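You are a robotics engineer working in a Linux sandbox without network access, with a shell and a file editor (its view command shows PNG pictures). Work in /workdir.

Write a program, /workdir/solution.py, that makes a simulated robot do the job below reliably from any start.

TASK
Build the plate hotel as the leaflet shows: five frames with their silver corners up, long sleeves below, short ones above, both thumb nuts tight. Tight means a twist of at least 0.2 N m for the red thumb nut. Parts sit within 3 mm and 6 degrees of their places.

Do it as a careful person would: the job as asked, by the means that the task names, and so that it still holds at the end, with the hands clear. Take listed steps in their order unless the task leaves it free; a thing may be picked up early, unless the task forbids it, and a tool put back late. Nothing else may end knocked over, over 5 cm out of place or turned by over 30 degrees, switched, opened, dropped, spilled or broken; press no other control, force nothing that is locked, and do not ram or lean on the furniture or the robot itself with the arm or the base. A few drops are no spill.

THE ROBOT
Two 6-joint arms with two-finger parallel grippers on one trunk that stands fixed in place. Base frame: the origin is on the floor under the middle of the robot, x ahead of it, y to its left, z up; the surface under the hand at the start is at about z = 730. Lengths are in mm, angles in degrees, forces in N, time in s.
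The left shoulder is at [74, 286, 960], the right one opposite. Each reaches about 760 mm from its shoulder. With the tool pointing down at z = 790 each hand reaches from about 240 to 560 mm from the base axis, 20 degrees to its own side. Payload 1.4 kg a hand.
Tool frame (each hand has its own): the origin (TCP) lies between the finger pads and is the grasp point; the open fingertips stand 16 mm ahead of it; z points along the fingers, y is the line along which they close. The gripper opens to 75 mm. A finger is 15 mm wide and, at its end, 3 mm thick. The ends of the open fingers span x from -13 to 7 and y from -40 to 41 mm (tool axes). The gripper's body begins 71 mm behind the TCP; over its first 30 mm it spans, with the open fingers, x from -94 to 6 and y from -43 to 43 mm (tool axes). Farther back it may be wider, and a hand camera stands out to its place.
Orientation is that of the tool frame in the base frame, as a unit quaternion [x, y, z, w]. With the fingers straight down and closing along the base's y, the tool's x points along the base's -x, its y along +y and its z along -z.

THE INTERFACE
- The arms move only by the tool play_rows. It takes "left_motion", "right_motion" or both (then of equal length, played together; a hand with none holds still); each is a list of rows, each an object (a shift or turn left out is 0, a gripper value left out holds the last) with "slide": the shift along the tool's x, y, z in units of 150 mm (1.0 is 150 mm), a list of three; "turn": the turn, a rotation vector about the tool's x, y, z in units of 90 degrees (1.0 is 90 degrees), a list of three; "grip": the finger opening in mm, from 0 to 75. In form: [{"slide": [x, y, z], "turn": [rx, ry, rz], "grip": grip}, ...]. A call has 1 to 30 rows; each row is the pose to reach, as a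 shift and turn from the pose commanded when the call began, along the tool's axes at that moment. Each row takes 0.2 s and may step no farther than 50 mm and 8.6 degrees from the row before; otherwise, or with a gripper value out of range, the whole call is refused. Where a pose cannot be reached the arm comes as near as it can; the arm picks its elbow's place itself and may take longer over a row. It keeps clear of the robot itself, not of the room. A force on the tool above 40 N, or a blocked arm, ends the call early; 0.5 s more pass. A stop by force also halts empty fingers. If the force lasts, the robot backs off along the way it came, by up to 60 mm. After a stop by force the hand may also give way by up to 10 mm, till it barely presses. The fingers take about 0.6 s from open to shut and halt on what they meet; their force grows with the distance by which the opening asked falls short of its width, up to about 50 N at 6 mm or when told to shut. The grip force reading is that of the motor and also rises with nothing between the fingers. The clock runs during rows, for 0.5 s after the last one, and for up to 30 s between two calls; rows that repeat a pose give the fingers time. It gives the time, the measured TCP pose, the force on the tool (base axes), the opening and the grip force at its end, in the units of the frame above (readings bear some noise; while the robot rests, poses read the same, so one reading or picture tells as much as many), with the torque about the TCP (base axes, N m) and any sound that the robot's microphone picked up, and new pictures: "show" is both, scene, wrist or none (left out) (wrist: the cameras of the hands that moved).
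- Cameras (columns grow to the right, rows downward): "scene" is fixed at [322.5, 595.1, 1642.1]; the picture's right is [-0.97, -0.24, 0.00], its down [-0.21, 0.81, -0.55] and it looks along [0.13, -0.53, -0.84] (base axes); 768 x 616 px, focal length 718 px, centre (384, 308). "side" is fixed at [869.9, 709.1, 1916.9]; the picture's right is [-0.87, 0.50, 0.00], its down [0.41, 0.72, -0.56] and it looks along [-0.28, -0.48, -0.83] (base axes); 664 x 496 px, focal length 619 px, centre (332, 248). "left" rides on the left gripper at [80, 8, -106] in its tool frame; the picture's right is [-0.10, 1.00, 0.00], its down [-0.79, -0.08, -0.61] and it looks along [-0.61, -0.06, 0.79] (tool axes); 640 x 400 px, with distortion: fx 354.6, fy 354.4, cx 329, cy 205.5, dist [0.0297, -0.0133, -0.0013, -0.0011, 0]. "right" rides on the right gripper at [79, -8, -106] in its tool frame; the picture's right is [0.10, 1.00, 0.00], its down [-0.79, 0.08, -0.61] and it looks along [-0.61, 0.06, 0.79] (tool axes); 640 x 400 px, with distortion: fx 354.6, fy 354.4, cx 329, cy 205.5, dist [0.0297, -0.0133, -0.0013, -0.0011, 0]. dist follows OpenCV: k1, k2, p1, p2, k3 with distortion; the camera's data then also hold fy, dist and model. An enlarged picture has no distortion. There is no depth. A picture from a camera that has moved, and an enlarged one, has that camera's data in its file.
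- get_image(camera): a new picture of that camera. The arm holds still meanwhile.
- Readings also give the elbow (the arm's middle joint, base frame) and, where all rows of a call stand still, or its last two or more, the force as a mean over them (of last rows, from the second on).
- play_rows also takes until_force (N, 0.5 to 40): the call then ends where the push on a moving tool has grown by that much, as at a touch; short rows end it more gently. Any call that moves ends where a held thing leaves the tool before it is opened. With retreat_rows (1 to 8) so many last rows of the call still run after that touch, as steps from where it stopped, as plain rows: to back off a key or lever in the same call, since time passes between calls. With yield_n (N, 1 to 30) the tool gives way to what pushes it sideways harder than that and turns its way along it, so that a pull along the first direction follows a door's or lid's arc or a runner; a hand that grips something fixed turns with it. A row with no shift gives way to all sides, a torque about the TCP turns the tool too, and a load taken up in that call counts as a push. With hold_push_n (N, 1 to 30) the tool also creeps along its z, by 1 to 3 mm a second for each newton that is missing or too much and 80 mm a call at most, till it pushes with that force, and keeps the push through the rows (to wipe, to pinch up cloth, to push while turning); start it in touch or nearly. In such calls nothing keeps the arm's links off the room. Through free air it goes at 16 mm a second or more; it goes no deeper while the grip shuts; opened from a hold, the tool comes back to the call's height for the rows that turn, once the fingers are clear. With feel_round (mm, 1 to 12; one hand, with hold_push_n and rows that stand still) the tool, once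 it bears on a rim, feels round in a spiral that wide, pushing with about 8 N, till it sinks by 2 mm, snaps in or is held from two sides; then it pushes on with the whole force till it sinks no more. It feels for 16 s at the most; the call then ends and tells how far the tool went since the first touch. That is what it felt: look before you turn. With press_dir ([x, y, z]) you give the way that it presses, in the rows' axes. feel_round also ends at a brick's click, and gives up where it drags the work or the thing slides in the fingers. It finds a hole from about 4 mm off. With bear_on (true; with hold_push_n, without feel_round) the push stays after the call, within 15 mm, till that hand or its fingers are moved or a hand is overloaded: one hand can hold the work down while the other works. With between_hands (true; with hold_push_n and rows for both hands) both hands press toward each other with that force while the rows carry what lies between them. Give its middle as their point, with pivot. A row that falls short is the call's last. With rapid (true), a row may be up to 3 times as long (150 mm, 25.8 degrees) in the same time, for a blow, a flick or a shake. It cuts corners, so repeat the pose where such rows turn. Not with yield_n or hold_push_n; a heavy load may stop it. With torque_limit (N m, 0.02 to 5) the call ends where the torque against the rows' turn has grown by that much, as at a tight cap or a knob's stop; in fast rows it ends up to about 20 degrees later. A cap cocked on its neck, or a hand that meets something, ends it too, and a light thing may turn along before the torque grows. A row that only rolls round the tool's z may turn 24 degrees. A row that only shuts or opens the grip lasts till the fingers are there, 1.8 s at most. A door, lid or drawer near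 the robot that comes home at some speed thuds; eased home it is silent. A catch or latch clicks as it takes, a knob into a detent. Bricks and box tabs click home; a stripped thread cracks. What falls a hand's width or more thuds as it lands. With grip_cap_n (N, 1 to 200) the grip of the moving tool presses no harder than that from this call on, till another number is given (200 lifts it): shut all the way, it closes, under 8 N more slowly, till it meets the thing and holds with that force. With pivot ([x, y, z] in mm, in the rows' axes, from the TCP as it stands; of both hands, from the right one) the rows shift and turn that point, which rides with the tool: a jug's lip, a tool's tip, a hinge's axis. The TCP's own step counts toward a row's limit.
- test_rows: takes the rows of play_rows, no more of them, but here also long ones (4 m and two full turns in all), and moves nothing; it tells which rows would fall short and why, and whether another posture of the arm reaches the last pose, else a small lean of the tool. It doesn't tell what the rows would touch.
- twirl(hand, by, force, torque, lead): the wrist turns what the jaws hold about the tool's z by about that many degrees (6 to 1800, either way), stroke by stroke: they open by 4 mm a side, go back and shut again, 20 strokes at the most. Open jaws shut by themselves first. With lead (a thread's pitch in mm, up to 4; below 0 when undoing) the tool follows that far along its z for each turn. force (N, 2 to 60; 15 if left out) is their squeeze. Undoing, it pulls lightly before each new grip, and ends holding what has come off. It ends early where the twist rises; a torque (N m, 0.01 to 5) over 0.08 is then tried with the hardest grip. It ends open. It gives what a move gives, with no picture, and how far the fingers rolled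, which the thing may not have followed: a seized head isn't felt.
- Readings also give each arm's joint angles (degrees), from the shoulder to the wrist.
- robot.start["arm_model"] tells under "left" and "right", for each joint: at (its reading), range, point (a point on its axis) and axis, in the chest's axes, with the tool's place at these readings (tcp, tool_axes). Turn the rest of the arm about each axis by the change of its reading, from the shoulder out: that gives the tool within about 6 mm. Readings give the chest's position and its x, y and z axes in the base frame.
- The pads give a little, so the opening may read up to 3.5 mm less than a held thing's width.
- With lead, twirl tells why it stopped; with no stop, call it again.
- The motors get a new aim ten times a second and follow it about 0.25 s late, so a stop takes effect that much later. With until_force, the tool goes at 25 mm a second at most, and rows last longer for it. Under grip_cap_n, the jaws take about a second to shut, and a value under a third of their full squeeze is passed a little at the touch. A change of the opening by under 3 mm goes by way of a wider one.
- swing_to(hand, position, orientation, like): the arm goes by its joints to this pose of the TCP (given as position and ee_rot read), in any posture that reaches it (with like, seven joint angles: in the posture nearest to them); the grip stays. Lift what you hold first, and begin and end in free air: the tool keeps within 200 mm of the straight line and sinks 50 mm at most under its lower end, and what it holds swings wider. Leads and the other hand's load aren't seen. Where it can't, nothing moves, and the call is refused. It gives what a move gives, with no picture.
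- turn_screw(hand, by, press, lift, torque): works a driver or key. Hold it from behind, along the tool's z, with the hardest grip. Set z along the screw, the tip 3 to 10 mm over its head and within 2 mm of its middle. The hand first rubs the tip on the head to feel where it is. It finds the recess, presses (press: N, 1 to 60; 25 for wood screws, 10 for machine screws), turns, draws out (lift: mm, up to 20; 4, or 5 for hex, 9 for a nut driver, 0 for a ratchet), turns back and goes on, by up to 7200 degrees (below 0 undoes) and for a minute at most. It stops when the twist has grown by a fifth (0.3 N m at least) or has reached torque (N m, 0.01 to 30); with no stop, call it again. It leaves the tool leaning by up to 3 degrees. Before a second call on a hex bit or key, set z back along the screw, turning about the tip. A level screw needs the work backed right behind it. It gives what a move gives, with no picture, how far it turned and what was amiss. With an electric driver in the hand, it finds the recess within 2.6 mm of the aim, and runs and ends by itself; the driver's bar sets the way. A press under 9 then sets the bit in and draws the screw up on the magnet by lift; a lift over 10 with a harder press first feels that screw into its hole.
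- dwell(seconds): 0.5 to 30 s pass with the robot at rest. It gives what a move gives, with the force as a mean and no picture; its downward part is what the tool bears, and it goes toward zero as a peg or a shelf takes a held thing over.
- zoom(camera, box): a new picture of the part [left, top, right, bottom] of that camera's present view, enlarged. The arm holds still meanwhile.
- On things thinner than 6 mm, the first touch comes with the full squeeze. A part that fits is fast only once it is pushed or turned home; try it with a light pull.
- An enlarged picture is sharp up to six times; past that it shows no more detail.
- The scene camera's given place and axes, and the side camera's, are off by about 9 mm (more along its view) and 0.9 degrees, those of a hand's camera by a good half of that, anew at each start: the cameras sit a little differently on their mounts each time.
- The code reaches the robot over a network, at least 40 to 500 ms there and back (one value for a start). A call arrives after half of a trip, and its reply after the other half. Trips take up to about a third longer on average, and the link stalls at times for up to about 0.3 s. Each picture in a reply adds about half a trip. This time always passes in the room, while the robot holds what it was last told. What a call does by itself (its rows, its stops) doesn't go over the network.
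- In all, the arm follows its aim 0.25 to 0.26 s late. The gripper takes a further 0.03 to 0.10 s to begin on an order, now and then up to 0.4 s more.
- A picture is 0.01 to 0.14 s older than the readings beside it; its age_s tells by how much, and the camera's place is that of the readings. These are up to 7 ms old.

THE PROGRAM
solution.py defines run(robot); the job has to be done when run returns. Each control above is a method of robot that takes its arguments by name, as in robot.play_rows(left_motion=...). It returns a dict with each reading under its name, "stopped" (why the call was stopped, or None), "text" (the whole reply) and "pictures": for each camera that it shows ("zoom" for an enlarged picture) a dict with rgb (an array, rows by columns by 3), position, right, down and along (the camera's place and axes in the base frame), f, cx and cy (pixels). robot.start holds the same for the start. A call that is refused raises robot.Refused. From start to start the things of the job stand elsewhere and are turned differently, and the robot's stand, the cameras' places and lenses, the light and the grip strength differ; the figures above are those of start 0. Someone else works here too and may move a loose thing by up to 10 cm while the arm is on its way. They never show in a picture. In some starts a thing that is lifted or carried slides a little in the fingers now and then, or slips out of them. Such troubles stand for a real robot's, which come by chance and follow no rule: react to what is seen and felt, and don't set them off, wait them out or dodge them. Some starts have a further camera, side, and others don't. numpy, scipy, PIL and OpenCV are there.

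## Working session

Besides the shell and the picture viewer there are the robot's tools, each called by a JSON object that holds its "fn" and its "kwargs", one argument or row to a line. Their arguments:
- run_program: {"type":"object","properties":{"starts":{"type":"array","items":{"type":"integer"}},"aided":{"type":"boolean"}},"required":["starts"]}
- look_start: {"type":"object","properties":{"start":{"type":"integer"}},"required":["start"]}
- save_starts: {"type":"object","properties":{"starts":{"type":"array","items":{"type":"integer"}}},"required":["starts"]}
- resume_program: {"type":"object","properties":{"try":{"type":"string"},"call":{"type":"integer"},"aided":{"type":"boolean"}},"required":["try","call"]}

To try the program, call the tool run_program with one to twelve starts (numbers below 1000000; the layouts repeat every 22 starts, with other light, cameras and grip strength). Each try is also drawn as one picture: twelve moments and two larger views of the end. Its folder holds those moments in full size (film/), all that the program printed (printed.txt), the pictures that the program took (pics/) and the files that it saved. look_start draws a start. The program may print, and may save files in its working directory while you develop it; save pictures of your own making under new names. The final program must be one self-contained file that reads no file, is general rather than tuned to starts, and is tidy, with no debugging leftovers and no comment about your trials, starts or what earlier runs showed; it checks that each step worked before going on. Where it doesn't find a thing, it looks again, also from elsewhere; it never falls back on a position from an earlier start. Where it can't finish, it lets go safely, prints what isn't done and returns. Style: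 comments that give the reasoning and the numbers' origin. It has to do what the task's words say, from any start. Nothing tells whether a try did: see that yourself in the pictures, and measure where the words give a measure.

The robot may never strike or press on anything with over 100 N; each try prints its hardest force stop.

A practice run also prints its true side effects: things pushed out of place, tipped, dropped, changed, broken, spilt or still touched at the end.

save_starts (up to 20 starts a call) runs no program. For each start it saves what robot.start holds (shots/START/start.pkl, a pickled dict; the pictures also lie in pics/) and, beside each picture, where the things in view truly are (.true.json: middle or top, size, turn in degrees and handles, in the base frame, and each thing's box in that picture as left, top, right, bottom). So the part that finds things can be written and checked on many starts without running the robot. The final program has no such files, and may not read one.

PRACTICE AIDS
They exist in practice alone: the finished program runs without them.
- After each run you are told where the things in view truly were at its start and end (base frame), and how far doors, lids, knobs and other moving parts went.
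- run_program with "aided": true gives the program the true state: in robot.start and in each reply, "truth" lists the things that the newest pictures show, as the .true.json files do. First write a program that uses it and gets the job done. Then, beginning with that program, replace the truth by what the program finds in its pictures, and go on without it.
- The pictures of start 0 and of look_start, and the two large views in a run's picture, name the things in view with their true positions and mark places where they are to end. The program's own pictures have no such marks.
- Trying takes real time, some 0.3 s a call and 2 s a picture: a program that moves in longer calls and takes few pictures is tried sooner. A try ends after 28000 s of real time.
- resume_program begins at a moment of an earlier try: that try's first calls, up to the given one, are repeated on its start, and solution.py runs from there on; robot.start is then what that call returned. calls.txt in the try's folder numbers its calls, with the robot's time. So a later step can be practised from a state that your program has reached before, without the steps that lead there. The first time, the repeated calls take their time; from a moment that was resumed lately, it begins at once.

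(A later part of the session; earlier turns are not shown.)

```bash
cd /workdir/dev; cat m5.py m4.py
```

```text
# ---------------------------------------------------------------- finding things

CELL = 3.5
GROUND = np.stack(np.meshgrid(np.arange(170, 920, CELL), np.arange(-640, 600, CELL), TABLE + 7, indexing='ij'), -1)[:, :, 0]
# The peg plate lies across the table, right in front of the robot.
PLATE_AREA = (GROUND[..., 0] > 230) & (GROUND[..., 0] < 560) & (abs(GROUND[..., 1]) < 180)


@lru_cache(None)
def stencils(kind):
    """Yaws, and for each a flat part from above: weights that sum to 1 where it is dark, to -1 next to that."""
    shape, steps = SHAPES[kind], np.arange(-38, 39) * CELL
    X = np.stack(np.meshgrid(steps, steps, shape.height, indexing='ij'), -1)[:, :, 0]
    yaws, out = np.arange(84, 97, 2) * DEG if kind == 'plate' else np.arange(24) * np.pi / 24, []
    for yaw in yaws:
        d = shape.distance(X @ about(2, yaw))
        dark, light = d == 0, (d > 3) & (d < 18)
        if kind == 'plate':
            dark = (d > 0) & (d < CELL)
            light = (d < 14) & ~dark
        out.append(np.float32(dark / dark.sum() - light / light.sum()))
    return yaws, out


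def flat_guesses(view, eye, hidden, kind):
    """Poses at which the picture, laid onto the table, looks like a flat part of this kind."""
    X = apply(inv(eye), GROUND)
    uv = view.px(X)
    known = view.inside(uv) & (X[..., 2] > 50) & (sample(np.float32(hidden), uv) == 0)
    if known.sum() < 500:
        return []
    level = sample(view.mix('dark'), uv)
    level = np.uint8(np.where(known, level, np.percentile(level[known], 60)))
    if kind == 'plate':
        # It is hardly lighter than the table, but a thin dark seam runs round it.
        like = np.clip(cv2.morphologyEx(level, cv2.MORPH_BLACKHAT, np.ones((5, 5))) / (level + 1.) / .1, 0, 1)
    else:
        table = cv2.blur(cv2.dilate(cv2.medianBlur(level, 7), np.ones((41, 41))), (41, 41))
        like = np.clip((.75 - level / (table + 1.)) / .25, 0, 1) - .5
    yaws, masks = stencils(kind)
    scores = np.array([cv2.filter2D(np.float32(like * known), -1, mask) for mask in masks])
    best = scores.max(0)
    likely = (best > .25) & PLATE_AREA if kind == 'plate' else best > .55
    peaks = sorted(np.argwhere(likely & (best == cv2.dilate(best, np.ones((17, 17))))), key=lambda p: -best[tuple(p)])
    return [flat(*GROUND[i, j, :2], yaws[scores[:, i, j].argmax()]) for i, j in peaks[:6]]


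def blobs(view, colour):
    """Convex outlines of the patches of a colour."""
    patches = cv2.findContours(view.patches(colour), cv2.RETR_EXTERNAL, cv2.CHAIN_APPROX_NONE)[0]
    return [np.float32(cv2.convexHull(p)[:, 0]) for p in patches if cv2.contourArea(p) > 25]


def barrel_guesses(view, eye, hidden, kind, floor):
    """Poses, standing or lying, that explain the patches of a small part's colour."""
    shape, found = SHAPES[kind], []
    # A sleeve is alike at both ends; a nut may also lie the other way round, or on its head.
    turns = np.r_[[np.eye(3)], about(2, np.arange(12) * np.pi / 12) @ about(1, np.pi / 2)]
    turns = np.r_[turns, turns @ about(0, np.pi)] if kind == 'nut' else turns
    for blob in blobs(view, shape.colour):
        moments = cv2.moments(blob)
        middle = np.array([moments['m10'], moments['m01']]) / moments['m00']
        ray, options = eye[:3, :3] @ view.ray(middle), []
        if ray[2] > -.2 or hidden[int(middle[1]), int(middle[0])] or not view.inside(blob, 2).all():
            continue
        for R in turns:
            rise = shape.height / 2 if abs(R[2, 2]) > .5 else shape.radius
            at = lambda z: eye[:3, 3] + ray * (z + rise - eye[2, 3]) / ray[2]
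            T = pose(at(floor(at(TABLE + 3))) - shape.height / 2 * R[:, 2], R)
            drawn = cv2.convexHull(np.float32(view.px(apply(inv(eye) @ T, np.concatenate(shape.hulls)))))
            common = cv2.intersectConvexConvex(drawn, blob)[0]
            # Most parts stand, so standing wins a near tie.
            options.append((common / (cv2.contourArea(drawn) + moments['m00'] - common) + .03 * (R[2, 2] > .5), T))
        overlap, T = max(options, key=lambda o: o[0])
        if overlap > .6:
            found.append(T)
    return found


KIT = {'base': 1, 'frame': 5, 'long': 4, 'short': 4, 'nut': 2}
SINGLE = ('plate', 'base')


class World(Belief):
    """The belief, kept in step with what pictures show: parts turn up, move and vanish."""

    def __init__(self, arms):
        super().__init__(arms)
        self.fallen, self.wary, self.mirages = set(), False, []

    def middle(self, part):
        return apply(self.where(part), [0, 0, part.shape.height / 2])

    def lose(self, part):
        self.forget(part)
        self.fallen.add(part.kind)
        self.wary = True

    def disbelieve(self, part):
        """Forget a part that a close look didn't show.  From afar, a nut on a rod passes for one on the table behind it,
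        so the camera that found the part isn't believed again about that place."""
        self.forget(part)
        self.mirages.append((self.middle(part), part.finder))

    def missing(self):
        """The kinds of which fewer are known than there should be."""
        return [kind for kind, count in {'plate': 1, **KIT}.items() if sum(p.kind == kind for p in self.parts) < count]

    def room(self):
        """The peg plate's place, by which the table and all around it are known; None till it is found."""
        plates = self.loose('plate')
        return flat(*self.where(plates[0])[:2, 3], wrap(yaw_of(self.where(plates[0])) + np.pi / 2, np.pi)) if plates else None

    def on_table(self, p, margin=0.):
        """The table as measured from the peg plate, less the corner in which the leaflet stands."""
        x, y, _ = np.moveaxis(apply(inv(self.room()), p), -1, 0)
        return (x > margin - 125) & (abs(y) < 490 - margin) & (x < np.where(y > -130 - margin, 335, 500) - margin)

    def floor(self, p):
        """Height of what lies under a point: the table, or the top of a flat thing."""
        return max([TABLE] + [TABLE + part.shape.height for part in self.loose(*SINGLE)
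                              if (abs(apply(inv(self.where(part)), p)[:2]) < part.shape.bounds[:2, 1]).all()])

    def survey(self, view):
        """Measure all parts in a view, and look for new ones.  Gives the parts that it showed."""
        eye, seen = self.where(view), []
        # Large near parts go first: they set the camera's pose right for the small ones.
        for part in sorted(self.parts, key=lambda p: (p.shape.colour != 'dark', norm(self.middle(p) - eye[:3, 3]))):
            if part.holder is None or part.holder in SIGN:
                fit = self.see(view, part)
                if fit.taken or fit.share > .35 and self.trace_down(view, part):
                    seen.append(part)
                    part.votes = min(part.votes + 1, 2)
                elif fit.share > .6 and seen and part.holder is None:
                    part.votes = max(part.votes - 1, 0)
        for kind in ('plate', *KIT):
            if kind not in SINGLE or not any(p in seen or p.votes == 2 for p in self.loose(kind)):
                seen += self.discover(view, kind, seen)
        self.parts = [p for p in self.parts if p.votes > 0 or p.kind in SINGLE]
        return seen

    def trace_down(self, view, part):
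        """Whether a loose flat part is seen near where it was believed to be: it may have been pushed."""
        if part.holder is not None or part.shape.colour != 'dark':
            return False
        before = self.P.copy()
        self.loosen(part, 12, .5, 7, .05)
        seen = self.see(view, part, .75).taken
        self.P = self.P if seen else before
        return seen

    def discover(self, view, kind, seen):
        """Add the parts of a kind that a view shows besides those seen; each replaces what was thought to be there."""
        eye, found, small = self.where(view), [], isinstance(SHAPES[kind], Barrel)
        known = [p for p in self.parts if p.kind != 'plate' and (p in seen or p.holder is not None)]
        hidden = np.isfinite(self.depths(view, [p for p in known if p.shape.colour == SHAPES[kind].colour]))
        # A part that has fallen may have come to rest on another, higher and aslant.
        up, tilt = (6, 4) if kind in self.fallen else (1.5, 1.5) if small else (.1, .05)

        def replaced(old, T):
            if old in known + found or old.kind in SINGLE:
                return old.kind == kind and kind in SINGLE
            return isinstance(old.shape, Barrel) == small and norm(self.middle(old) - T[:3, 3]) < (20 if small else 70)

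        for T in barrel_guesses(view, eye, hidden, kind, self.floor) if small else flat_guesses(view, eye, hidden, kind):
            if self.room() is not None and not self.on_table(T[:3, 3], -25):
                continue
            if any(norm(T[:3, 3] - place) < 35 and norm(eye[:3, 3] - finder) < 40 for place, finder in self.mirages):
                continue
            part, before = Part(kind, eye[:3, 3]), self.parts
            self.parts = [old for old in before if not replaced(old, T)]
            self.put(part, T, (40, up, 10, tilt))
            if not self.see(view, part, .72, self.doubt(part, 4, max(up, 1), 4, max(tilt, 1))).taken:
                self.parts = before
            elif kind in SINGLE:
                self.restack(part)
                return [part]
            else:
                found.append(part)
        return found

    def restack(self, base):
        """What was stacked on a base that has been found anew goes with it, each part on the rod that it was on."""
        for part in self.stack() if base.kind == 'base' else ():
            if self.where(base)[:3, 0] @ self.where(part.holder)[:3, 0] < 0:
                part.rest = pose(R=about(2, np.pi)) @ part.rest
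            part.holder = base

    def stack(self):
        return [p for p in self.parts if isinstance(p.holder, Part)]

    def turned_over(self, view, part):
        """Whether a view fits a part clearly better the other way up; if so, that is believed from now on."""
        T, hidden = self.relation(view, part)[0], self.cover(view, part)
        over = pose([0, 0, part.shape.bounds[2, 1]], about(0, np.pi))
        same, other = (Fit(view, part.shape, T @ turn, self.doubt(part, 3, 1.5, 2, 1.5), hidden, True).sharp
                       for turn in (np.eye(4), over))
        say('  way up', part.kind, same, other)  # DEV
        if other > same + .06:
            self.put(part, self.where(part) @ over, (5, 2, 2, 2))
        return other > same + .06


# ---------------------------------------------------------------- moving and looking

def paced(side, path, stride):
    """Rows along a path of joint angles: one for each stride in mm, shorter ones at both ends."""
    fine = np.concatenate([np.linspace(a, b, 12, endpoint=False) for a, b in zip(path, path[1:])] + [path[-1:]])
    change = np.diff(fk(side, fine), axis=0)
    # A turn of the hand or of a joint counts as the way of a point 250 mm off its axis.
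    turn = np.maximum(norm(norm(change[:, :3, :3])) / np.sqrt(2), abs(np.diff(fine, axis=0)).max(1))
    # Near full stretch the readings trail the elbow, by 0.3 s at a bend of 20 degrees and as 1 / bend^2 beyond.
    # A hand would dip by centimetres unnoticed, so the elbow is slowed till it trails by under a degree.
    stretch = 12 * stride * abs(np.diff(1 / np.maximum(fine[:, 2] - STRAIGHT, .2)))
    way = np.r_[0, np.cumsum(np.max([norm(change[:, :3, 3]), 250 * turn, stretch], 0))]
    shares = np.r_[.6, np.ones(int(way[-1] / stride)), .45, .15]
    return np.stack([np.interp(way[-1] * np.cumsum(shares) / shares.sum(), way, q) for q in fine.T], -1)


class Rig:
    """The robot with what is believed of it: moves to true poses and takes pictures."""

    def __init__(self, robot):
        self.robot, self.reply = robot, robot.start
        if restore(self): return  # DEV
        self.arms = {side: Arm(side, robot.start) for side in SIGN}
        self.world = Planner(self.arms)
        self.views = {name: View(name, picture) for name, picture in robot.start['pictures'].items()}
        for side, arm in self.arms.items():
            self.world.mounts[side] = inv(arm.read_pose) @ self.views[side].given

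    def note(self, reply):
        self.reply = reply
        for arm in self.arms.values():
            arm.read(reply)

    def take_charge(self, side):
        """Swing to where the hand is: that is the one move after which its command is known for certain."""
        arm = self.arms[side]
        q = np.clip(arm.q + arm.lead(arm.q), LOW, HIGH)
        T = fk(side, q)
        try:
            self.note(self.robot.swing_to(hand=side, position=T[:3, 3].tolist(), like=self.reply[side + '_joint angles'],
                                          orientation=Rotation.from_matrix(T[:3, :3]).as_quat().tolist()))
        except self.robot.Refused:
            say('swing refused', side)  # DEV
            return
        arm.command, arm.way, arm.astray = q, np.zeros(6), bool(self.reply['stopped'])

    def send(self, tracks, grip=None, **options):
        """Play tracks of joint commands, of equal length; grip is an opening for all hands that take part."""
        tracks = {side: np.clip(track, LOW, HIGH) for side, track in tracks.items()}
        tracks = subdivided(tracks, {side: self.arms[side].command for side in tracks})
        grip = {} if grip is None else {'grip': float(grip)}
        for i in range(0, max(map(len, tracks.values())), 30):
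            rows = {s + '_motion': rows_for(s, self.arms[s].command, t[i:i + 30], grip) for s, t in tracks.items()}
            self.note(self.robot.play_rows(**rows, **options))
            for side, track in tracks.items():
                self.arms[side].command = track[i:i + 30][-1]
                self.arms[side].astray |= 'short by' in self.reply['text']
            log(self)  # DEV
            if self.reply['stopped']:
                # A stop sets the commands of both arms to about where they are.
                for arm in self.arms.values():
                    arm.command, arm.astray = arm.q, True
                raise Mishap(self.reply['stopped'])
        for arm in self.arms.values():
            arm.pass_to(arm.q)

    def follow(self, paths, grip=None, free=True, **options):
        """Lead arms along paths of true joint angles.  In free air they have to arrive."""
        tracks = {}
        for side, path in paths.items():
            tracks[side] = self.arms[side].commands([q - self.world.slack(side, q) for q in np.r_[path, path[-1:]]])
        self.send(tracks, grip, **options)
        for side in paths if free else ():
            arm = self.arms[side]
            if abs(arm.strain()).max() > 4 * DEG:
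                arm.astray = True
                say('held up', arm.strain() / DEG)  # DEV
                raise Mishap('the %s arm is held up' % side)

    def go(self, side, T, stride=30., **options):
        """Move a hand along the straight line to a pose."""
        q, room = ik(side, blend(self.world.where(side), T, 6))
        if room[-1] < 3:
            raise Mishap('the %s hand cannot reach so far' % side)
        self.follow({side: paced(side, np.r_[[self.world.joints(side)], q], stride)}, **options)

    def rise(self, side, height, stride):
        """Lift a hand straight up, by as much of this height as its reach allows."""
        poses = shifted(self.world.where(side), np.outer(np.linspace(0, height, 12), UP))
        self.go(side, poses[np.argmax(np.r_[ik(side, poses[1:])[1] < 6, True])], stride, free=False)

    def together(self, poses, stride, **options):
        """Move both hands in step through equally many poses."""
        paths = {side: np.r_[[self.world.joints(side)], ik(side, T)[0]] for side, T in poses.items()}
        rows = max(len(paced(side, path, stride)) for side, path in paths.items())
        t = np.interp(np.arange(1, rows + 1), [0, rows - 1, rows], [0, 1 - .3 / rows, 1])
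        self.follow({side: np.stack([np.interp(t, np.linspace(0, 1, len(q)), q) for q in path.T], -1)
                     for side, path in paths.items()}, **options)

    def travel(self, side, q, **options):
        """Move an arm to a posture, round all that is in the way."""
        if abs(q - self.world.joints(side)).max() > 2 * DEG or options:
            if self.arms[side].astray:
                self.take_charge(side)
            path = self.world.route(side, q)
            if path is None:
                self.rise(side, 50, 12)
                path = self.world.route(side, q)
            if path is None:
                raise Mishap('there is no clear way for the %s arm' % side)
            self.follow({side: paced(side, path, 36.)}, **options)

    def grip(self, sides, opening, **options):
        self.send({side: [self.arms[side].command] for side in sides}, opening, **options)

    def grips(self, side, width):
        """The pads give by up to 3.5 mm."""
        return -4.5 < self.arms[side].opening - width < 2

    def shut(self, sides, width, force=200):
        """Close on things of this width, and tell whether they are held.  Fingers that start late get more time."""
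        for _ in range(3):
            self.grip(sides, 0, grip_cap_n=force)
            if all(self.arms[side].opening < width + 1 for side in sides):
                break
        return all(self.grips(side, width) for side in sides)

    def nudge(self, side, step):
        """Turn some joints a little.  The others get a command in the middle of their friction, and so stay."""
        arm, way, rows = self.arms[side], np.sign(step), 1 + int(abs(step).max() / (.35 * DEG))
        first = arm.q + arm.lead(arm.q) + way * (arm.friction(arm.q) + LASH * (1 - way * arm.play))
        arm.way, arm.moved = np.where(way != 0, way, arm.way), way != 0
        self.send({side: [first + step * (k + 1) / rows for k in range(rows)]})

    def trim(self, side, goal, points, tolerance, tries, weights):
        """Bring points of the tool to where they lie at the goal pose; gives what is left, in mm times the weights.

        Each joint that moves errs, the elbow most, so the fewest and lightest joints do it."""
        arm, owed = self.arms[side], np.zeros(6)
        for attempt in range(tries + 1):
            T = self.world.where(side)
            here = apply(T, points)
            miss = (apply(goal, points) - here) @ weights.T
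            turn = T[:3, :3] @ untwist(inv(T) @ goal)[3:]
            say('   trim', (apply(goal, points) - here).ravel(), turn / DEG)  # DEV
            if norm(miss).max() < tolerance or attempt == tries:
                return norm(miss).max()
            places, axes = chain(side, arm.q)[1:]
            A = np.concatenate([weights @ np.cross(axes, p - places).T for p in here] + [30 * axes.T])
            b, options = np.r_[miss.ravel(), 30 * turn], []
            for used in np.array(list(np.ndindex((2,) * 6)))[1:]:
                step = used * np.linalg.solve((A * used).T @ (A * used) + 15 ** 2 * np.eye(6), (A * used).T @ b)
                risk = norm(A.T) * used * JUDDER * np.where(np.sign(step) == arm.way, 1, 1.3)
                options.append((norm(A @ step - b) ** 2 + risk @ risk, step))
            # A joint that stuck gets the last step on top, or at least its judder.
            step, before = min(options, key=lambda o: o[0])[1], arm.q
            step = step + owed * (owed * step > 0)
            self.nudge(side, step)
            owed = np.sign(step) * np.maximum(abs(step), JUDDER) * (abs(arm.q - before) < .3 * abs(step))

    def sink(self, side, depth):
        """Lower a hand by its shoulder alone: at the height of the rod tips that is straight down."""
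        places, axes = chain(side, self.arms[side].q)[1:]
        self.nudge(side, depth * np.eye(6)[1] / -np.cross(axes[1], self.world.where(side)[:3, 3] - places[1])[2])

    def jiggle(self, side, point):
        """Press a point of the tool down with 4 N while a side force of 2.5 N circles, to shake a hole down its chamfer.

        That is half of what would tip the base.  The elbow is left to stick; the other joints are led past their friction."""
        arm = self.arms[side]
        T, places, axes = chain(side, arm.q)
        bend = lambda force: (np.cross(apply(T, point) - places, force) * axes).sum(1) / 1000 / STIFFNESS
        pressing = arm.q + arm.lead(arm.q) + bend(-4 * UP) + arm.friction(arm.q) * np.eye(6)[1]
        asides = [bend(2.5 * turn[:, 0]) for turn in about(2, np.arange(9) * 45 * DEG)]
        arm.way, arm.moved = np.zeros(6), np.zeros(6, bool)
        self.send({side: [pressing + aside + np.sign(aside) * arm.friction(arm.q) * [1, 0, 0, 1, 1, 1] for aside in asides] + [pressing]})

    def view_of(self, camera, picture):
        view = View(camera, picture)
        if camera in SIGN:
            # A hand camera's data tell the arm's pose more finely, and more lately, than the readings.
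            arm = self.arms[camera]
            arm.q = ik(camera, view.given @ inv(self.world.mounts[camera]))[0]
            arm.pass_to(arm.q)
        return view

    def look(self, camera):
        reply = self.robot.get_image(camera=camera)
        TRUTH[:] = reply.get('truth') or []  # DEV
        return self.view_of(camera, reply['pictures'][camera])

    def zoom(self, camera, points, margin):
        """Enlarge the part of a camera's view that shows these points of the room, with a margin in mm."""
        view = self.views[camera]
        X = apply(inv(self.world.where(view)), points)
        uv, pad = view.px(X), margin * view.f[0] / max(X[:, 2].min(), 50)
        half = np.clip(((np.ptp(uv, axis=0) / 2 + pad) / view.size).max(), 1 / 12, .5) * view.size
        middle = np.clip((uv.min(0) + uv.max(0)) / 2, half, view.size - half)
        box = [int(v) for v in np.r_[middle - half, middle + half]]
        return self.view_of(camera, self.robot.zoom(camera=camera, box=box)['pictures']['zoom'])
```

```bash
cd /workdir/dev; sed -n 1,300p m6.py
```

```text
# ---------------------------------------------------------------- planning

class Mishap(Exception):
    """A step did not go as planned."""


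OTHER = {'left': 'right', 'right': 'left'}
# Gaps are told apart up to FAR.  PAD is the middle of the pads' tips in the tool frame, HOVER the
# height above a grasp from which the hand takes its last look and at which it clears standing sleeves.
FAR, PAD, HOVER = 30., np.array([-2.5, 0, 12.]), 55.
# A rod would roll out from between the very tips, so it is held farther in.
PALM = np.array([-7., 0, 4.])
# The room that the finished hotel takes up, and the room round it in which nothing is set down.
TOWER, YARD = (Slab('dark', [(-102 - m, 102 + m, -52 - m, 52 + m, 0, 218)], [], 8) for m in (0, 23))
# A stacked frame together with the space under it, which no hand is to enter.
STOREY = Slab('dark', [(-68, 68, -47, 47, -40, 12), (-99, 99, -15.5, 15.5, -40, 12)], SILVER_CORNERS, 8)


def beads(a, b, n, radius):
    return np.c_[np.linspace(a, b, n), np.full(n, radius)]


@lru_cache(None)
def hand_balls(side):
    """Balls (x, y, z, radius) in the tool frame that cover the shut hand, and the way in which each opens."""
    finger = np.concatenate([beads((6 - r, y, z), (x + r, y, z), 4, r) for z, x, y, r in (
        (14.5, -10, 1.5, 2.5), (9, -14, 2, 3), (3, -20, 2.5, 3.5), (-4, -26, 3.5, 4.5), (-13, -34, 5, 6),
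        (-24, -43, 8, 8), (-38, -55, 11, 11), (-56, -75, 14, 14))])
    y = 9 * SIGN[side]
    body = np.concatenate([beads((x, -30, -86), (x, 30, -86), 4, 19) for x in (-9, -32, -56, -79)] + [
        beads((0, -38, -63), (0, 38, -63), 6, 10), beads((-89, -38, -76), (-89, 38, -76), 13, 10),
        beads((-44, 0, -115), (-44, 0, -175), 3, 37), beads((5, y, -122), (70, y, -122), 7, 10), [(92, y, -122, 18)]])
    opens = np.outer(np.repeat([.5, -.5, 0], [len(finger), len(finger), len(body)]), [0, 1, 0, 0])
    return np.r_[finger, finger * [1, -1, 1, 1], body], opens


def balls(side, q, opening, held=np.zeros((0, 3))):
    """The balls of a hand, the points that it holds, and its arm, for an array of postures."""
    T, places, axes = chain(side, q)
    shut, opens = hand_balls(side)
    own = np.r_[shut + opens * opening, np.c_[held, np.full(len(held), 2)]]
    own = np.dstack([own[:, :3] @ T[:, :3, :3].transpose(0, 2, 1) + T[:, None, :3, 3], np.tile(own[:, 3], (len(q), 1))])
    shoulder, elbow, knuckle, wrist = places[:, 1:5].transpose(1, 0, 2)
    links = ((shoulder + elbow) / 2, elbow, 3, 38), (elbow, knuckle, 7, 42), (knuckle, wrist - 70 * axes[:, 4], 3, 40)
    return np.hstack([own] + [np.dstack([np.linspace(a, b, n, axis=1), np.full((len(q), n), r)]) for a, b, n, r in links])


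def spread(points, poses):
    """Points as balls, at each of an array of poses."""
    X = points @ poses[:, :3, :3].transpose(0, 2, 1) + poses[:, None, :3, 3]
    return np.dstack([X, np.zeros(X.shape[:2])])


class Cloud:
    """Balls as an obstacle."""

    def __init__(self, cloud):
        self.centres, self.radii = cloud[:, :3], cloud[:, 3]
        self.bounds = np.stack([(self.centres.T - self.radii).min(1), (self.centres.T + self.radii).max(1)], -1)

    def distance(self, X):
        return (norm(X[:, None] - self.centres) - self.radii).min(1)


def gap(cloud, shape, T=np.eye(4)):
    """For each row of balls, its least distance from a shape at T."""
    extent = apply(T, corners(*shape.bounds.ravel()))
    reach = cloud[..., 3:] + FAR
    row, column = np.nonzero(((cloud[..., :3] + reach > extent.min(0)) & (cloud[..., :3] - reach < extent.max(0))).all(-1))
    out = np.full(len(cloud), FAR)
    for batch in np.array_split(np.arange(len(row)), len(row) // 2000 + 1):
        near = cloud[row[batch], column[batch]]
        np.minimum.at(out, row[batch], shape.distance(apply(inv(T), near[:, :3])) - near[:, 3])
    return out


def holding(p, azimuth, tilt):
    """The tool pose that has its pads at p."""
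    return tool(p, azimuth, tilt) @ pose(-PAD)


def bearing(side, p):
    """Distance and direction of a place from a shoulder."""
    d = np.asarray(p)[..., :2] - root(side)[:2]
    return norm(d), np.arctan2(d[..., 1], d[..., 0])


def sweep(start, goal, turn):
    """Poses on the way along the table from one place to another, with this turn on the way."""
    t = np.linspace(0, 1, 9)
    return pose(start[:3, 3] + np.outer(t, (goal - start)[:3, 3]), about(2, yaw_of(start) + t * turn))


class Haul:
    """How a hand holds one of the rods to drag the base.  A rod is round, so the hand need not turn with it."""

    def __init__(self, side, end, height, tilt, aside):
        self.side, self.pad, self.tilt, self.aside = side, np.array([end * SPAN, 0, height, 1]), tilt * DEG, aside * DEG

    def poses(self, way, back=0.):
        """Tool poses for poses of the base; with `back`, so many mm before the rod."""
        pads = (way @ self.pad)[..., :3]
        azimuth = bearing(self.side, pads)[1] + self.aside
        return tool(pads - back * about(2, azimuth)[..., 0] + back / 3 * UP, azimuth, self.tilt) @ pose(-PALM)


class Grasp:
    """The tool's pose in a part's frame when it holds it (`held`), and when it comes to take it.

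    The two differ where the hand comes askew or rolled: the pads then turn the part as they shut.
    Its use is to 'thread' the part, only to 'fetch' it, or only to 'tow' it along the table."""

    def __init__(self, pad, azimuth, tilt, width, use, cost=0., askew=0, roll=0):
        self.coming = tool(pad, (azimuth + askew) * DEG, tilt * DEG, roll * DEG) @ pose(-PAD)
        self.tilt = np.arctan2(np.sin(tilt * DEG) * np.cos(roll * DEG), np.cos(tilt * DEG))
        self.held = holding(pad, azimuth * DEG, self.tilt)
        self.width, self.opening = width, width + 18 + abs(askew + roll) / 3
        self.use, self.cost = use, cost


def pitch_of(T):
    """How a part at T rests, as its turn about its own y: 0 upright, 90 or 270 lying, 180 on its head."""
    return round(np.arctan2(-T[2, 0], T[2, 2]) / (90 * DEG)) % 4 * 90


@lru_cache(None)
def grasps(kind, side, pitch):
    """A tilted hand reaches farther and can follow a part farther down its rod, but its camera hangs lower."""
    if kind == 'frame':
        # Across an ear and the short bar behind it, a frame can't droop and the rod passes between the fingers.
        spots = [((75.5, 0, 11), 47, a) for a in (-90, 90)] + [((x, 39, 10), 16, a) for x in (-38, 0, 38) for a in (0, 180)]
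        # The tip of an ear comes nearest to the robot, but a frame that is lifted by it would turn in the pads.
        tips = [((75.5, -10, 12.5), 47, 90), ((75.5, 10, 12.5), 47, -90), ((89, 0, 12), 31, 180)]
        return [Grasp(pad, azimuth, tilt, width, 'thread' if azimuth == -90 * SIGN[side] and not askew else 'fetch',
                      abs(tilt - 38) / 3 + abs(askew) + (width != 47) * abs(pad[0]) / 4, askew)
                for pad, width, azimuth in spots for tilt in (22, 28, 34, 40, 45, 50) for askew in (0, -16, 16)
                if (tilt > 40 or not askew) and pitch == 0] + [
            Grasp(pad, azimuth, tilt, width, 'tow', 25 + abs(askew) / 2, askew)
            for pad, width, azimuth in tips for tilt in (49, 52.5) for askew in (0, -15, 15, -30, 30) if pitch == 0]
    width, height = 2 * SHAPES[kind].radius, {'long': 28, 'short': 15, 'nut': 13}[kind]
    if pitch == 0:
        # At the very end of its reach the hand takes a sleeve by its top, rolled to keep its camera off the table.
        return [Grasp((0, 0, height), 0, tilt, width, 'thread', abs(tilt - 37) / 2) for tilt in (15, 22, 28, 33, 38, 44, 50, 56)] + [
            Grasp((-2, 0, SHAPES[kind].height - 4), 0, tilt, width, 'fetch', tilt / 2 + roll / 2, roll=roll * SIGN[side])
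            for tilt, roll in ((54, 0), (56, 15), (58, 0), (58, 25), (61, 0), (64, 35), (66, 45), (70, 55))]
    if kind != 'nut':
        return [Grasp((0, 0, height), 0, tilt, width, 'thread', abs(tilt - 75) / 3) for tilt in range(60, 101, 10)] + [
            Grasp((-2, 0, 12), 0, tilt, width, 'fetch', abs(tilt - 75) / 3) for tilt in (110, 120, 130, 136, 142)]
    # At the table a hand can tilt from -38 to 55 degrees, which is just enough to give a nut a quarter turn.
    return [Grasp((0, 0, 5.5 if pitch == 180 else 11.5), 0, pitch + tilt, width, 'fetch') for tilt in (-38, -35, 0, 30, 52, 55)]


class Hold:
    """One way to take a part that stands at `stance`: its cost, the arm's balls, the parts in the way."""

    def __init__(self, part, side, grasp, stance, cost, cloud):
        self.part, self.side, self.grasp, self.stance, self.cost, self.cloud = part, side, grasp, stance, cost, cloud
        self.pose, self.blockers, self.shut_in, self.failures = stance @ grasp.coming, [], False, 0

    def resembles(self, other):
        apart = self.pose - other.pose
        return self.side == other.side and norm(apart[:3, 3]) < 25 and abs(apart[:3, :3]).max() < .2

    def can_rest(self, pitch):
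        """Whether the hand's tilt allows it to set the part down at this pitch."""
        return pitch == pitch_of(self.stance) or -39 * DEG < wrap(self.grasp.tilt - pitch * DEG) < 56 * DEG


class Planner(World):
    """Chooses grasps, places, viewpoints and ways by reach and by clearance."""

    def __init__(self, arms):
        super().__init__(arms)
        self.failed_holds, self.failed_views, self.failed_sites, self.site = [], [], [], None

    @contextmanager
    def supposing(self, part, T):
        """Plan for a while as if a loose part were at T."""
        was, part.rest = part.rest, T @ inv(twist(self.x[self.slots[part]]))
        try:
            yield
        finally:
            part.rest = was

    def base(self):
        return self.loose('base')[0]

    def held(self, side):
        return next((p for p in self.parts if p.holder == side), None)

    def solid(self, part):
        """A part as an obstacle: a shape and its pose."""
        return STOREY if part.kind == 'frame' and part in self.stack() else part.shape, self.where(part)

    def end(self, side):
        """Each arm serves the rod on its own side; this is the way to that rod along the base's x."""
        return np.sign(self.where(self.base())[1, 0]) * SIGN[side]

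    def threaded(self, side):
        return [p for p in self.stack() if p.rest[0, 3] * self.end(side) > -9]

    def top(self, side):
        """How high the base and what is stacked on it reach at a side's rod."""
        return SHAPES['base'].height + sum(p.shape.height for p in self.threaded(side))

    def due(self):
        """The sides whose rods are ready for the next part."""
        return [side for side in SIGN if self.top(side) <= self.top(OTHER[side])]

    def seat(self, kind, side, foot, azimuth=0.):
        """A part's pose on a side's rod, its foot so high above the table, held from this azimuth."""
        T = self.where(self.base()) @ pose([0, 0, foot], about(2, (self.end(side) < 0) * np.pi))
        return T if kind == 'frame' else pose(apply(T, [SPAN, 0, 0]), about(2, np.asarray(azimuth, float)))

    def postures(self, side, T):
        """Joint angles for tool poses, and a cost that grows toward the ends of reach and is endless beyond."""
        q, room = ik(side, T)
        read = q - self.x[self.slots[side, 'zero']]
        spare = np.minimum(read - LOW, HIGH - read).min(-1) / DEG
        cost = 150 / np.maximum(room, 1) + 40 / np.maximum(spare, 1) + 8 * q[..., 4] ** 2
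        return q, np.where((room > 7) & (spare > 4) & (abs(q[..., 4]) < 65 * DEG), cost, np.inf)

    def cloud(self, side, q):
        """Balls of an arm with what it now holds."""
        part = self.held(side)
        held = [] if part is None else [apply(inv(self.where(side)) @ self.where(part), part.shape.skin)]
        return balls(side, q, self.arms[side].opening, *held)

    def room_gaps(self, cloud):
        """Distances from the table and the trunk, and from the walls and the leaflet as they stand about the peg plate.

        The leaflet leans back from somewhere beyond 295 mm."""
        gaps = [cloud[..., 2] - TABLE, box_distance(cloud[..., :3], TRUNK) - 12]
        if self.room() is not None:
            x, y, z = apply(inv(self.room()), cloud[..., :3]).transpose(2, 0, 1)
            gaps += [488 - abs(y), np.maximum(295 + z / 5 - x, -90 - y)]
        return np.minimum((gaps - cloud[..., 3]).min(2), FAR)

    def gaps(self, cloud, but=(), arm=None):
        """Distances from each piece of the room, from each part that no hand holds, and from an arm as it stands."""
        gaps = [gap(cloud, *self.solid(p)) for p in self.parts if p.holder not in SIGN and p not in but]
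        if self.wary:
            # What has just been lost may hang on the rods.
            gaps.append(gap(cloud, TOWER, self.where(self.base())))
        if arm:
            gaps.append(gap(cloud, Cloud(self.cloud(arm, self.joints(arm)[None])[0] + [0, 0, 0, 12])))
        return np.array([*self.room_gaps(cloud), *gaps])

    def clearance(self, cloud, but=(), arm=None):
        return self.gaps(cloud, but, arm).min(0)

    def route(self, side, goal):
        """The shortest clear way to a posture, by a raised and drawn-in posture near each end; None if there is none."""
        ends, stops = np.array([self.joints(side), goal]), []
        gaps = lambda q: self.gaps(self.cloud(side, q), arm=OTHER[side])
        moves = np.array(np.meshgrid([0, -50, -110, -190], [0, -70, 70], [0, 40, 90, 160, 250])).reshape(3, -1).T
        for q in ends:
            vias = pose(moves @ about(2, q[0]).T) @ fk(side, q)
            vias, cost = self.postures(side, np.r_[vias[1:], tool(vias[:, :3, 3], q[0], 25 * DEG)])
            vias = vias[np.isfinite(cost)]
            stops.append(np.r_[[q], vias[gaps(vias).min(0) > 12]])
        # An end that seems to overlap one thing gives no licence to touch another.
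        least, tips = gaps(ends), fk(side, ends)[:, :3, 3]
        least = np.minimum(least, least.min(0).clip(4))[:, None]

        @lru_cache(None)
        def shortfall(a, b):
            """The way should keep 22 mm clear, except near its ends, where it must only not come closer."""
            q = paced(side, np.array([a, b]), 14.)
            wanted = (least - 2 + .25 * norm(fk(side, q)[:, None, :3, 3] - tips)).min(2).clip(None, 22)
            return ((wanted - gaps(q)) / wanted.clip(4)).max()

        paths = np.stack(np.broadcast_arrays(ends[0], stops[0][:, None], stops[1], goal), 2).reshape(-1, 4, 6)
        paths = paths[norm(np.diff(paths, axis=1) * [2, 2, 1.5, 1, 1, .7]).sum(1).argsort()[:2500]]
        for leeway in (0, .4, .8):
            for path in paths:
                if all(shortfall(tuple(path[i]), tuple(path[i + 1])) <= leeway for i in (0, 2, 1)):
                    return path
        return None

    def stances(self, part, side):
        """The poses that a part may be taken to stand at, as it looks alike in all of them."""
        T, middle = self.where(part), self.middle(part)
        if part.kind == 'frame':
            return T @ pose(R=about(2, np.array([0, np.pi])))
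        if abs(T[2, 2]) < .7:
            turn = about(2, np.arctan2(T[1, 2], T[0, 2])) @ about(1, np.pi / 2)
            turns = np.array([turn, turn @ about(2 if part.kind == 'nut' else 0, np.pi)])
        else:
            turns = about(2, bearing(side, middle)[1] + np.arange(-105, 106, 15) * DEG) @ about(1, np.pi * (T[2, 2] < 0))
        return pose(middle - part.shape.height / 2 * turns[..., 2], turns)

    def holds(self, part):
        """All ways in which a hand can reach a loose part without meeting anything fixed."""
        out = []
        for side in SIGN:
            every = self.stances(part, side)
            for pitch in set(map(pitch_of, every)):
```

```bash
cd /workdir/dev; sed -n 301,520p m6.py
```

```text
                stances = every[[pitch_of(T) == pitch for T in every]]
                for grasp in grasps(part.kind, side, pitch):
                    q, cost = self.postures(side, np.array([stances, pose(HOVER * UP) @ stances]) @ grasp.coming)
                    for i in np.flatnonzero(np.isfinite(cost.sum(0))):
                        out.append(Hold(part, side, grasp, stances[i], grasp.cost + cost[:, i].max(),
                                        balls(side, q[:, i], grasp.opening).reshape(-1, 4)))
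        if not out:
            return []
        cloud = np.array([hold.cloud for hold in out])
        # A part that lies where the leaflet was thought to stand shows that it isn't there.
        fixed = np.minimum(self.room_gaps(cloud)[:3].min(0), gap(cloud, part.shape, self.where(part)) + 3)
        for other in self.parts:
            if other is not part and other.holder not in SIGN:
                gaps = gap(cloud, *self.solid(other))
                if other.kind == 'plate':
                    fixed = np.minimum(fixed, gaps)
                for i in np.flatnonzero(gaps < 12):
                    out[i].cost += 12 - max(gaps[i], 0)
                    if other.kind == 'base' or other.holder is not None:
                        out[i].shut_in |= gaps[i] < 8
                    elif gaps[i] < 3 and other.kind != 'plate':
                        out[i].blockers.append(other)
        for hold, least in zip(out, fixed):
            hold.failures = sum(map(hold.resembles, self.failed_holds))
            hold.cost += 2 * max(5 - least, 0) + 100 * len(hold.blockers) + 40 * hold.failures
        return sorted((hold for hold, least in zip(out, fixed) if least > .5), key=lambda hold: hold.cost)

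    def threading(self, kind, side, held, width):
        """The cost of putting a part that is held so on a side's rod, and the azimuth to do it from."""
        azimuths = bearing(side, self.seat('nut', side, 0)[:3, 3])[1] + np.array([0, -12, 12]) * DEG
        seats = np.array([self.seat(kind, side, ROD_TOP + h, a) for a in azimuths for h in (24, -10)])
        q, cost = self.postures(side, seats @ held)
        cost = cost.reshape(-1, 2).max(1) + np.where(self.clearance(balls(side, q[1::2], width + 16)) > 0, 0, np.inf)
        return cost.min(), azimuths[cost.argmin()]

    def stroke(self, side, held):
        """The azimuths between which a hand can turn a nut on its rod, the anticlockwise one first."""
        azimuths = bearing(side, self.seat('nut', side, 0)[:3, 3])[1] + np.arange(-75, 76, 5) * DEG
        poses, nuts = self.seat('nut', side, ROD_TOP - 5, azimuths) @ held, [p for p in self.stack() if p.kind == 'nut']
        q, cost = self.postures(side, poses)
        # Within 20 mm of full stretch the elbow turns so much that its lag makes the hand miss the nut's height.
        bad = (cost > 25) | (ik(side, poses)[1] < 20) | (self.clearance(balls(side, q, 44), but=nuts) < 4)
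        first, last = (np.argmax(np.r_[half[1:], True]) for half in (bad[15:], bad[15::-1]))
        return azimuths[15 + first], azimuths[15 - last]

    def depth(self, side, held, kind, azimuth, opening):
        """The least height of its foot to which a hand can follow a part down its rod."""
        feet = np.linspace(ROD_TOP - 10, self.top(side) + .5, 30)
        q, cost = self.postures(side, np.array([self.seat(kind, side, foot, azimuth) for foot in feet]) @ held)
        bad = np.isinf(cost) | (self.clearance(balls(side, q, opening)) < 3)
        return feet[np.argmax(np.r_[bad[1:], True])]

    def best_hold(self, part, side):
        """The cheapest way for a side to take a part and thread it, with its cost."""
        known, best = {}, (np.inf, None)
        for hold in self.holds(part):
            if hold.side == side and hold.grasp.use == 'thread' and not hold.shut_in and hold.failures < 3 and hold.cost < best[0]:
                if hold.grasp not in known:
                    known[hold.grasp] = self.threading(part.kind, side, hold.grasp.held, hold.grasp.width)[0]
                best = min(best, (hold.cost + known[hold.grasp], hold), key=lambda option: option[0])
        return best

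    def fetching(self, part):
        """The ways to take a part only to put it elsewhere."""
        return [hold for hold in self.holds(part) if not hold.shut_in]

    def handy(self, part, sides):
        """Whether one of the sides can take a part and thread it, or any hand can stand a lying nut up."""
        if part.kind == 'nut' and self.where(part)[2, 2] < .7:
            return any(hold.can_rest(0) and hold.cost < 60 for hold in self.fetching(part))
        return min(self.best_hold(part, side)[0] for side in sides) < 90

    def spot(self, hold, pitch, sides, keep):
        """A free place at which this hold can set its part down at a pitch, and at which it is handy for the sides.

        `keep` lists further shapes, with their poses, that it has to stay clear of."""
        part, side, lying = hold.part, hold.side, pitch % 180
        rise = part.shape.radius if lying else part.shape.height / 2
        grid = np.stack(np.meshgrid(np.arange(220, 700, 20.), np.arange(-480, 481, 20.), TABLE + rise), -1).reshape(-1, 3)
        poses = pose(grid[self.on_table(grid, 25), None], about(2, np.arange(24) * 15 * DEG) @ about(1, pitch * DEG))
        poses = poses.reshape(-1, 4, 4) @ pose(-part.shape.height / 2 * UP)
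        q, cost = self.postures(side, poses @ hold.grasp.held)
        cost += self.postures(side, pose(HOVER * UP) @ poses @ hold.grasp.held)[1] / 4
        # A part is easiest to take some 420 mm from the shoulder, a frame across the arm, a lying sleeve along it.
        for served in sides:
            distance, direction = bearing(served, poses[:, :3, 3])
            axis = poses[:, :2, 2 if lying else 1]
            askew = abs(wrap(np.arctan2(axis[:, 1], axis[:, 0]) - direction, np.pi)) / DEG
            cost += (abs(distance - 420) / 5 + askew / 3 * bool(lying or part.kind == 'frame')) / len(sides)
        cost += norm(poses[:, :3, 3] - hold.stance[:3, 3]) / 40
        poses, q, cost = (a[np.isfinite(cost)] for a in (poses, q, cost))
        skin = spread(part.shape.skin, poses)
        others = keep + [(p.shape, self.where(p)) for p in self.parts if p.holder is None and p is not part]
        free = np.min([gap(skin, *other) for other in others], 0)
        cost += (FAR - free) + 60 * (free < 14) + np.where((free > 7) & self.on_table(skin[..., :3], 15).all(1), 0, np.inf)
        order = np.argsort(cost)[:min(np.isfinite(cost).sum(), 600)]
        order = order[self.clearance(balls(side, q[order], hold.grasp.opening), but=[part]) > .5]
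        # Places that differ little from one that has been tried are passed over.
        tried, axis = [], 0 if part.kind == 'frame' else 2
        for T in poses[order]:
            if len(tried) < 30 and not any(norm((T - old)[:3, 3]) < 25 and norm((T - old)[:3, axis]) < .3 for old in tried):
                with self.supposing(part, T), self.supposing(self.base(), self.site):
                    if self.handy(part, sides):
                        return T
                tried.append(T)
        return None

    def towing(self, hold):
        """The clearest shift by which a hold can slide its frame 70 mm toward the shoulder."""
        def freedom(shift):
            moves = pose(np.outer([.5, 1], shift))
            hand = balls(hold.side, ik(hold.side, moves @ hold.pose)[0], hold.grasp.opening)
            frame = spread(hold.part.shape.skin, moves @ hold.stance)
            return min(12, *(self.gaps(cloud, but=[hold.part])[1:].min() for cloud in (hand, frame)))

        direction = bearing(hold.side, hold.stance[:3, 3])[1]
        return max(-70 * about(2, direction + np.array([0, -20, 20, -40, 40, -55, 55]) * DEG)[..., 0], key=freedom)

    def station(self):
        """The way along which to drag the base, with the hands' hauls, and the parts to fetch away before that.

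        Where the base may stay there are no hauls."""
        start, room = self.where(self.base()), self.room()
        goals = [flat(room[0, 3] + x, y, yaw * DEG)
                 for x in (110, 145, 180) for y in range(-150, 151, 30) for yaw in (72, 90, 108)]
        turns = [(T, wrap(yaw_of(T) + half - yaw_of(start))) for T in goals for half in (0, np.pi)]
        ways = np.array([sweep(start, start, 0)] + [sweep(start, T, turn) for T, turn in turns if abs(turn) < 115 * DEG])
        cost, chores = np.zeros(len(ways)), [[] for _ in ways]
        for i, T in enumerate(ways[:, -1]):
            rods = sorted(apply(T, [(end * SPAN, 0, 0) for end in BOTH]), key=lambda p: -p[1])
            # Beyond 585 mm from its shoulder a hand has no room to turn a nut; it takes frames square to the base.
            far = max(bearing(side, rod)[0] for side, rod in zip(SIGN, rods))
            askew = abs(wrap(yaw_of(T) - np.pi / 2, np.pi)) / DEG
            cost[i] = max(far - 500, 0) + 2 * askew + 300 * (far > 585 or askew > 20)
        cost[1:] += 110 + 40 * len(self.stack()) + norm(ways[1:, -1] - start)[:, :3].sum(1) / 20
        for part in self.loose('plate', 'frame', 'long', 'short', 'nut'):
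            gaps = TOWER.distance(spread(apply(self.where(part), part.shape.skin), inv(ways.reshape(-1, 4, 4)))[..., :3])
            gaps = gaps.min(1).reshape(len(ways), -1)
            swept = gaps.min(1) < np.minimum(10, gaps[:, 0] - 2)
            if part.kind == 'plate':
                cost[swept] = np.inf
                continue
            holds = self.holds(part)
            now = min([hold.cost for hold in holds if not hold.shut_in], default=np.inf)
            cloud = np.array([hold.cloud for hold in holds[::len(holds) // 40 + 1]])
            for i in np.flatnonzero(np.isfinite(cost)):
                if swept[i] or gaps[i, -1] < 1 or holds and gap(cloud, TOWER, ways[i, -1]).max() < 10:
                    # For a frame it is hard to find another place.
                    cost[i] += min(20 + 50 * (part.kind == 'frame') + now / 2, 900)
                    chores[i].append((now, part))
        for site in self.failed_sites:
            cost += 1000 * (norm(ways[:, -1, :3, 3] - site[:3, 3]) < 50) * [bool(some) for some in chores]
        for i in cost.argsort()[:np.isfinite(cost).sum()]:
            first = [part for now, part in sorted(chores[i], key=lambda chore: chore[0]) if now < np.inf]
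            hauls = self.hauls(ways[i], first) if i else None
            if hauls or i == 0:
                say('station', i, ways[i, -1, :2, 3], yaw_of(ways[i, -1]) / DEG, cost[i], 'best', cost.min(), 'stay', cost[0], [(p.kind, self.where(p)[:2, 3].round(), round(c, 0)) for c, p in chores[i]])  # DEV
                self.site = ways[i, -1]
                return ways[i], hauls, first

    def hauls(self, way, but):
        """How both hands can drag the base along a way, once the parts `but` are gone; None if they can't.

        The lower they hold the rods the less the base tips, but the nearer the cameras come to the table."""
        options, own = {side: [] for side in SIGN}, [self.base()] + self.stack()
        heights = [h for h in (90, 110, 135, 165, 195) if h > max(map(self.top, SIGN)) + 25]
        for side in SIGN:
            for height, tilt, aside in product(heights, (42, 50, 58, 64), (-20, 0, 20)):
                haul = Haul(side, np.sign(way[-1, 1, 0]) * SIGN[side], height, tilt, aside)
                q, cost = self.postures(side, np.r_[haul.poses(way[:1], 45), haul.poses(way), haul.poses(way[-1:], 45)])
                if np.isfinite(cost).all():
                    cloud = balls(side, q, 40)
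                    if min(gap(c[None], SHAPES['base'], T)[0] for c, T in zip(cloud[1:], way)) > 5:
                        spare = self.clearance(cloud, but + own).min()
                        options[side].append((cost.max() + height / 4 + 3 * max(15 - spare, 0), haul, cloud, spare))
        pairs = product(*([option for option in options[side] if option[3] > 6] for side in SIGN))
        for a, b in sorted(pairs, key=lambda pair: pair[0][0] + pair[1][0])[:150]:
            if all(gap(x[None], Cloud(y))[0] > 20 for x, y in zip(a[2], b[2])):
                return a[1], b[1]
        return None

    def viewpoint(self, side, points, busy):
        """A posture from which a side's camera sees the points well, across the line of the other, busy hand."""
        aim, worker = points.mean(0), self.cloud(OTHER[side], busy[None])[0]
        azimuth, rise, distance, pitch, aside = (a.ravel() for a in np.meshgrid(
            np.arange(24) * 15 * DEG, np.array([18, 30, 44]) * DEG, [240, 300, 370], np.array([16, 28]) * DEG,
            np.array([-18, 0, 18]) * DEG))
        # The camera looks 38 degrees off the fingers, which fill the far half of its picture.
        eyes = aim - distance[:, None] * tool(aim, azimuth, np.pi / 2 - rise)[:, :3, 2]
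        T = tool(eyes, azimuth + aside, np.pi / 2 - rise - pitch) @ pose(-self.mounts[side][:3, 3])
        q, cost = self.postures(side, T)
        line = fk(OTHER[side], busy)[:3, :3] @ [0, 1, 0]
        cost += distance / 12 + rise / DEG / 4 + 15 * abs(aside) - 40 * (about(2, azimuth)[:, :, 0] @ line) ** 2
        q, cost, T, eyes = (a[np.isfinite(cost)] for a in (q, cost, T, eyes))
        cloud = balls(side, q, 75)
        cost += np.where(np.minimum(self.clearance(cloud), gap(cloud, Cloud(worker + [0, 0, 0, 20]))) > 25, 0, np.inf)
        shown = self.views_of(side, T, points) & ~self.behind(eyes, points, worker[worker[:, 3] > 2])
        cost += 80 * (1 - shown.mean(1)) + 30 * sum(norm(eyes - eye) < 90 for eye in self.failed_views)
        if not np.isfinite(cost).any():
            raise Mishap('the %s hand finds no place to look from' % side)
        return q[cost.argmin()]

    def distrust(self, side):
        """Have later viewpoints keep away from where a hand's camera is now."""
        self.failed_views.append(apply(self.where(side), self.mounts[side][:3, 3]))

    def views_of(self, side, T, points):
        """Which points a hand's camera has in its picture from each tool pose; it sees 42 by 29 degrees to each side."""
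        X = spread(points, inv(T @ self.mounts[side]))
        return (abs(X[..., :2]) < X[..., 2:3] * [.8, .5]).all(-1)

    @staticmethod
    def behind(eyes, points, cloud):
        """Which points the balls hide from each eye."""
        rays = (points - eyes[:, None])[:, :, None]
        to = (cloud[:, :3] - eyes[:, None])[:, None]
        t = np.clip((rays * to).sum(-1) / (rays * rays).sum(-1), 0, 1)
        return (norm(to - t[..., None] * rays) < cloud[:, 3]).any(-1)
```

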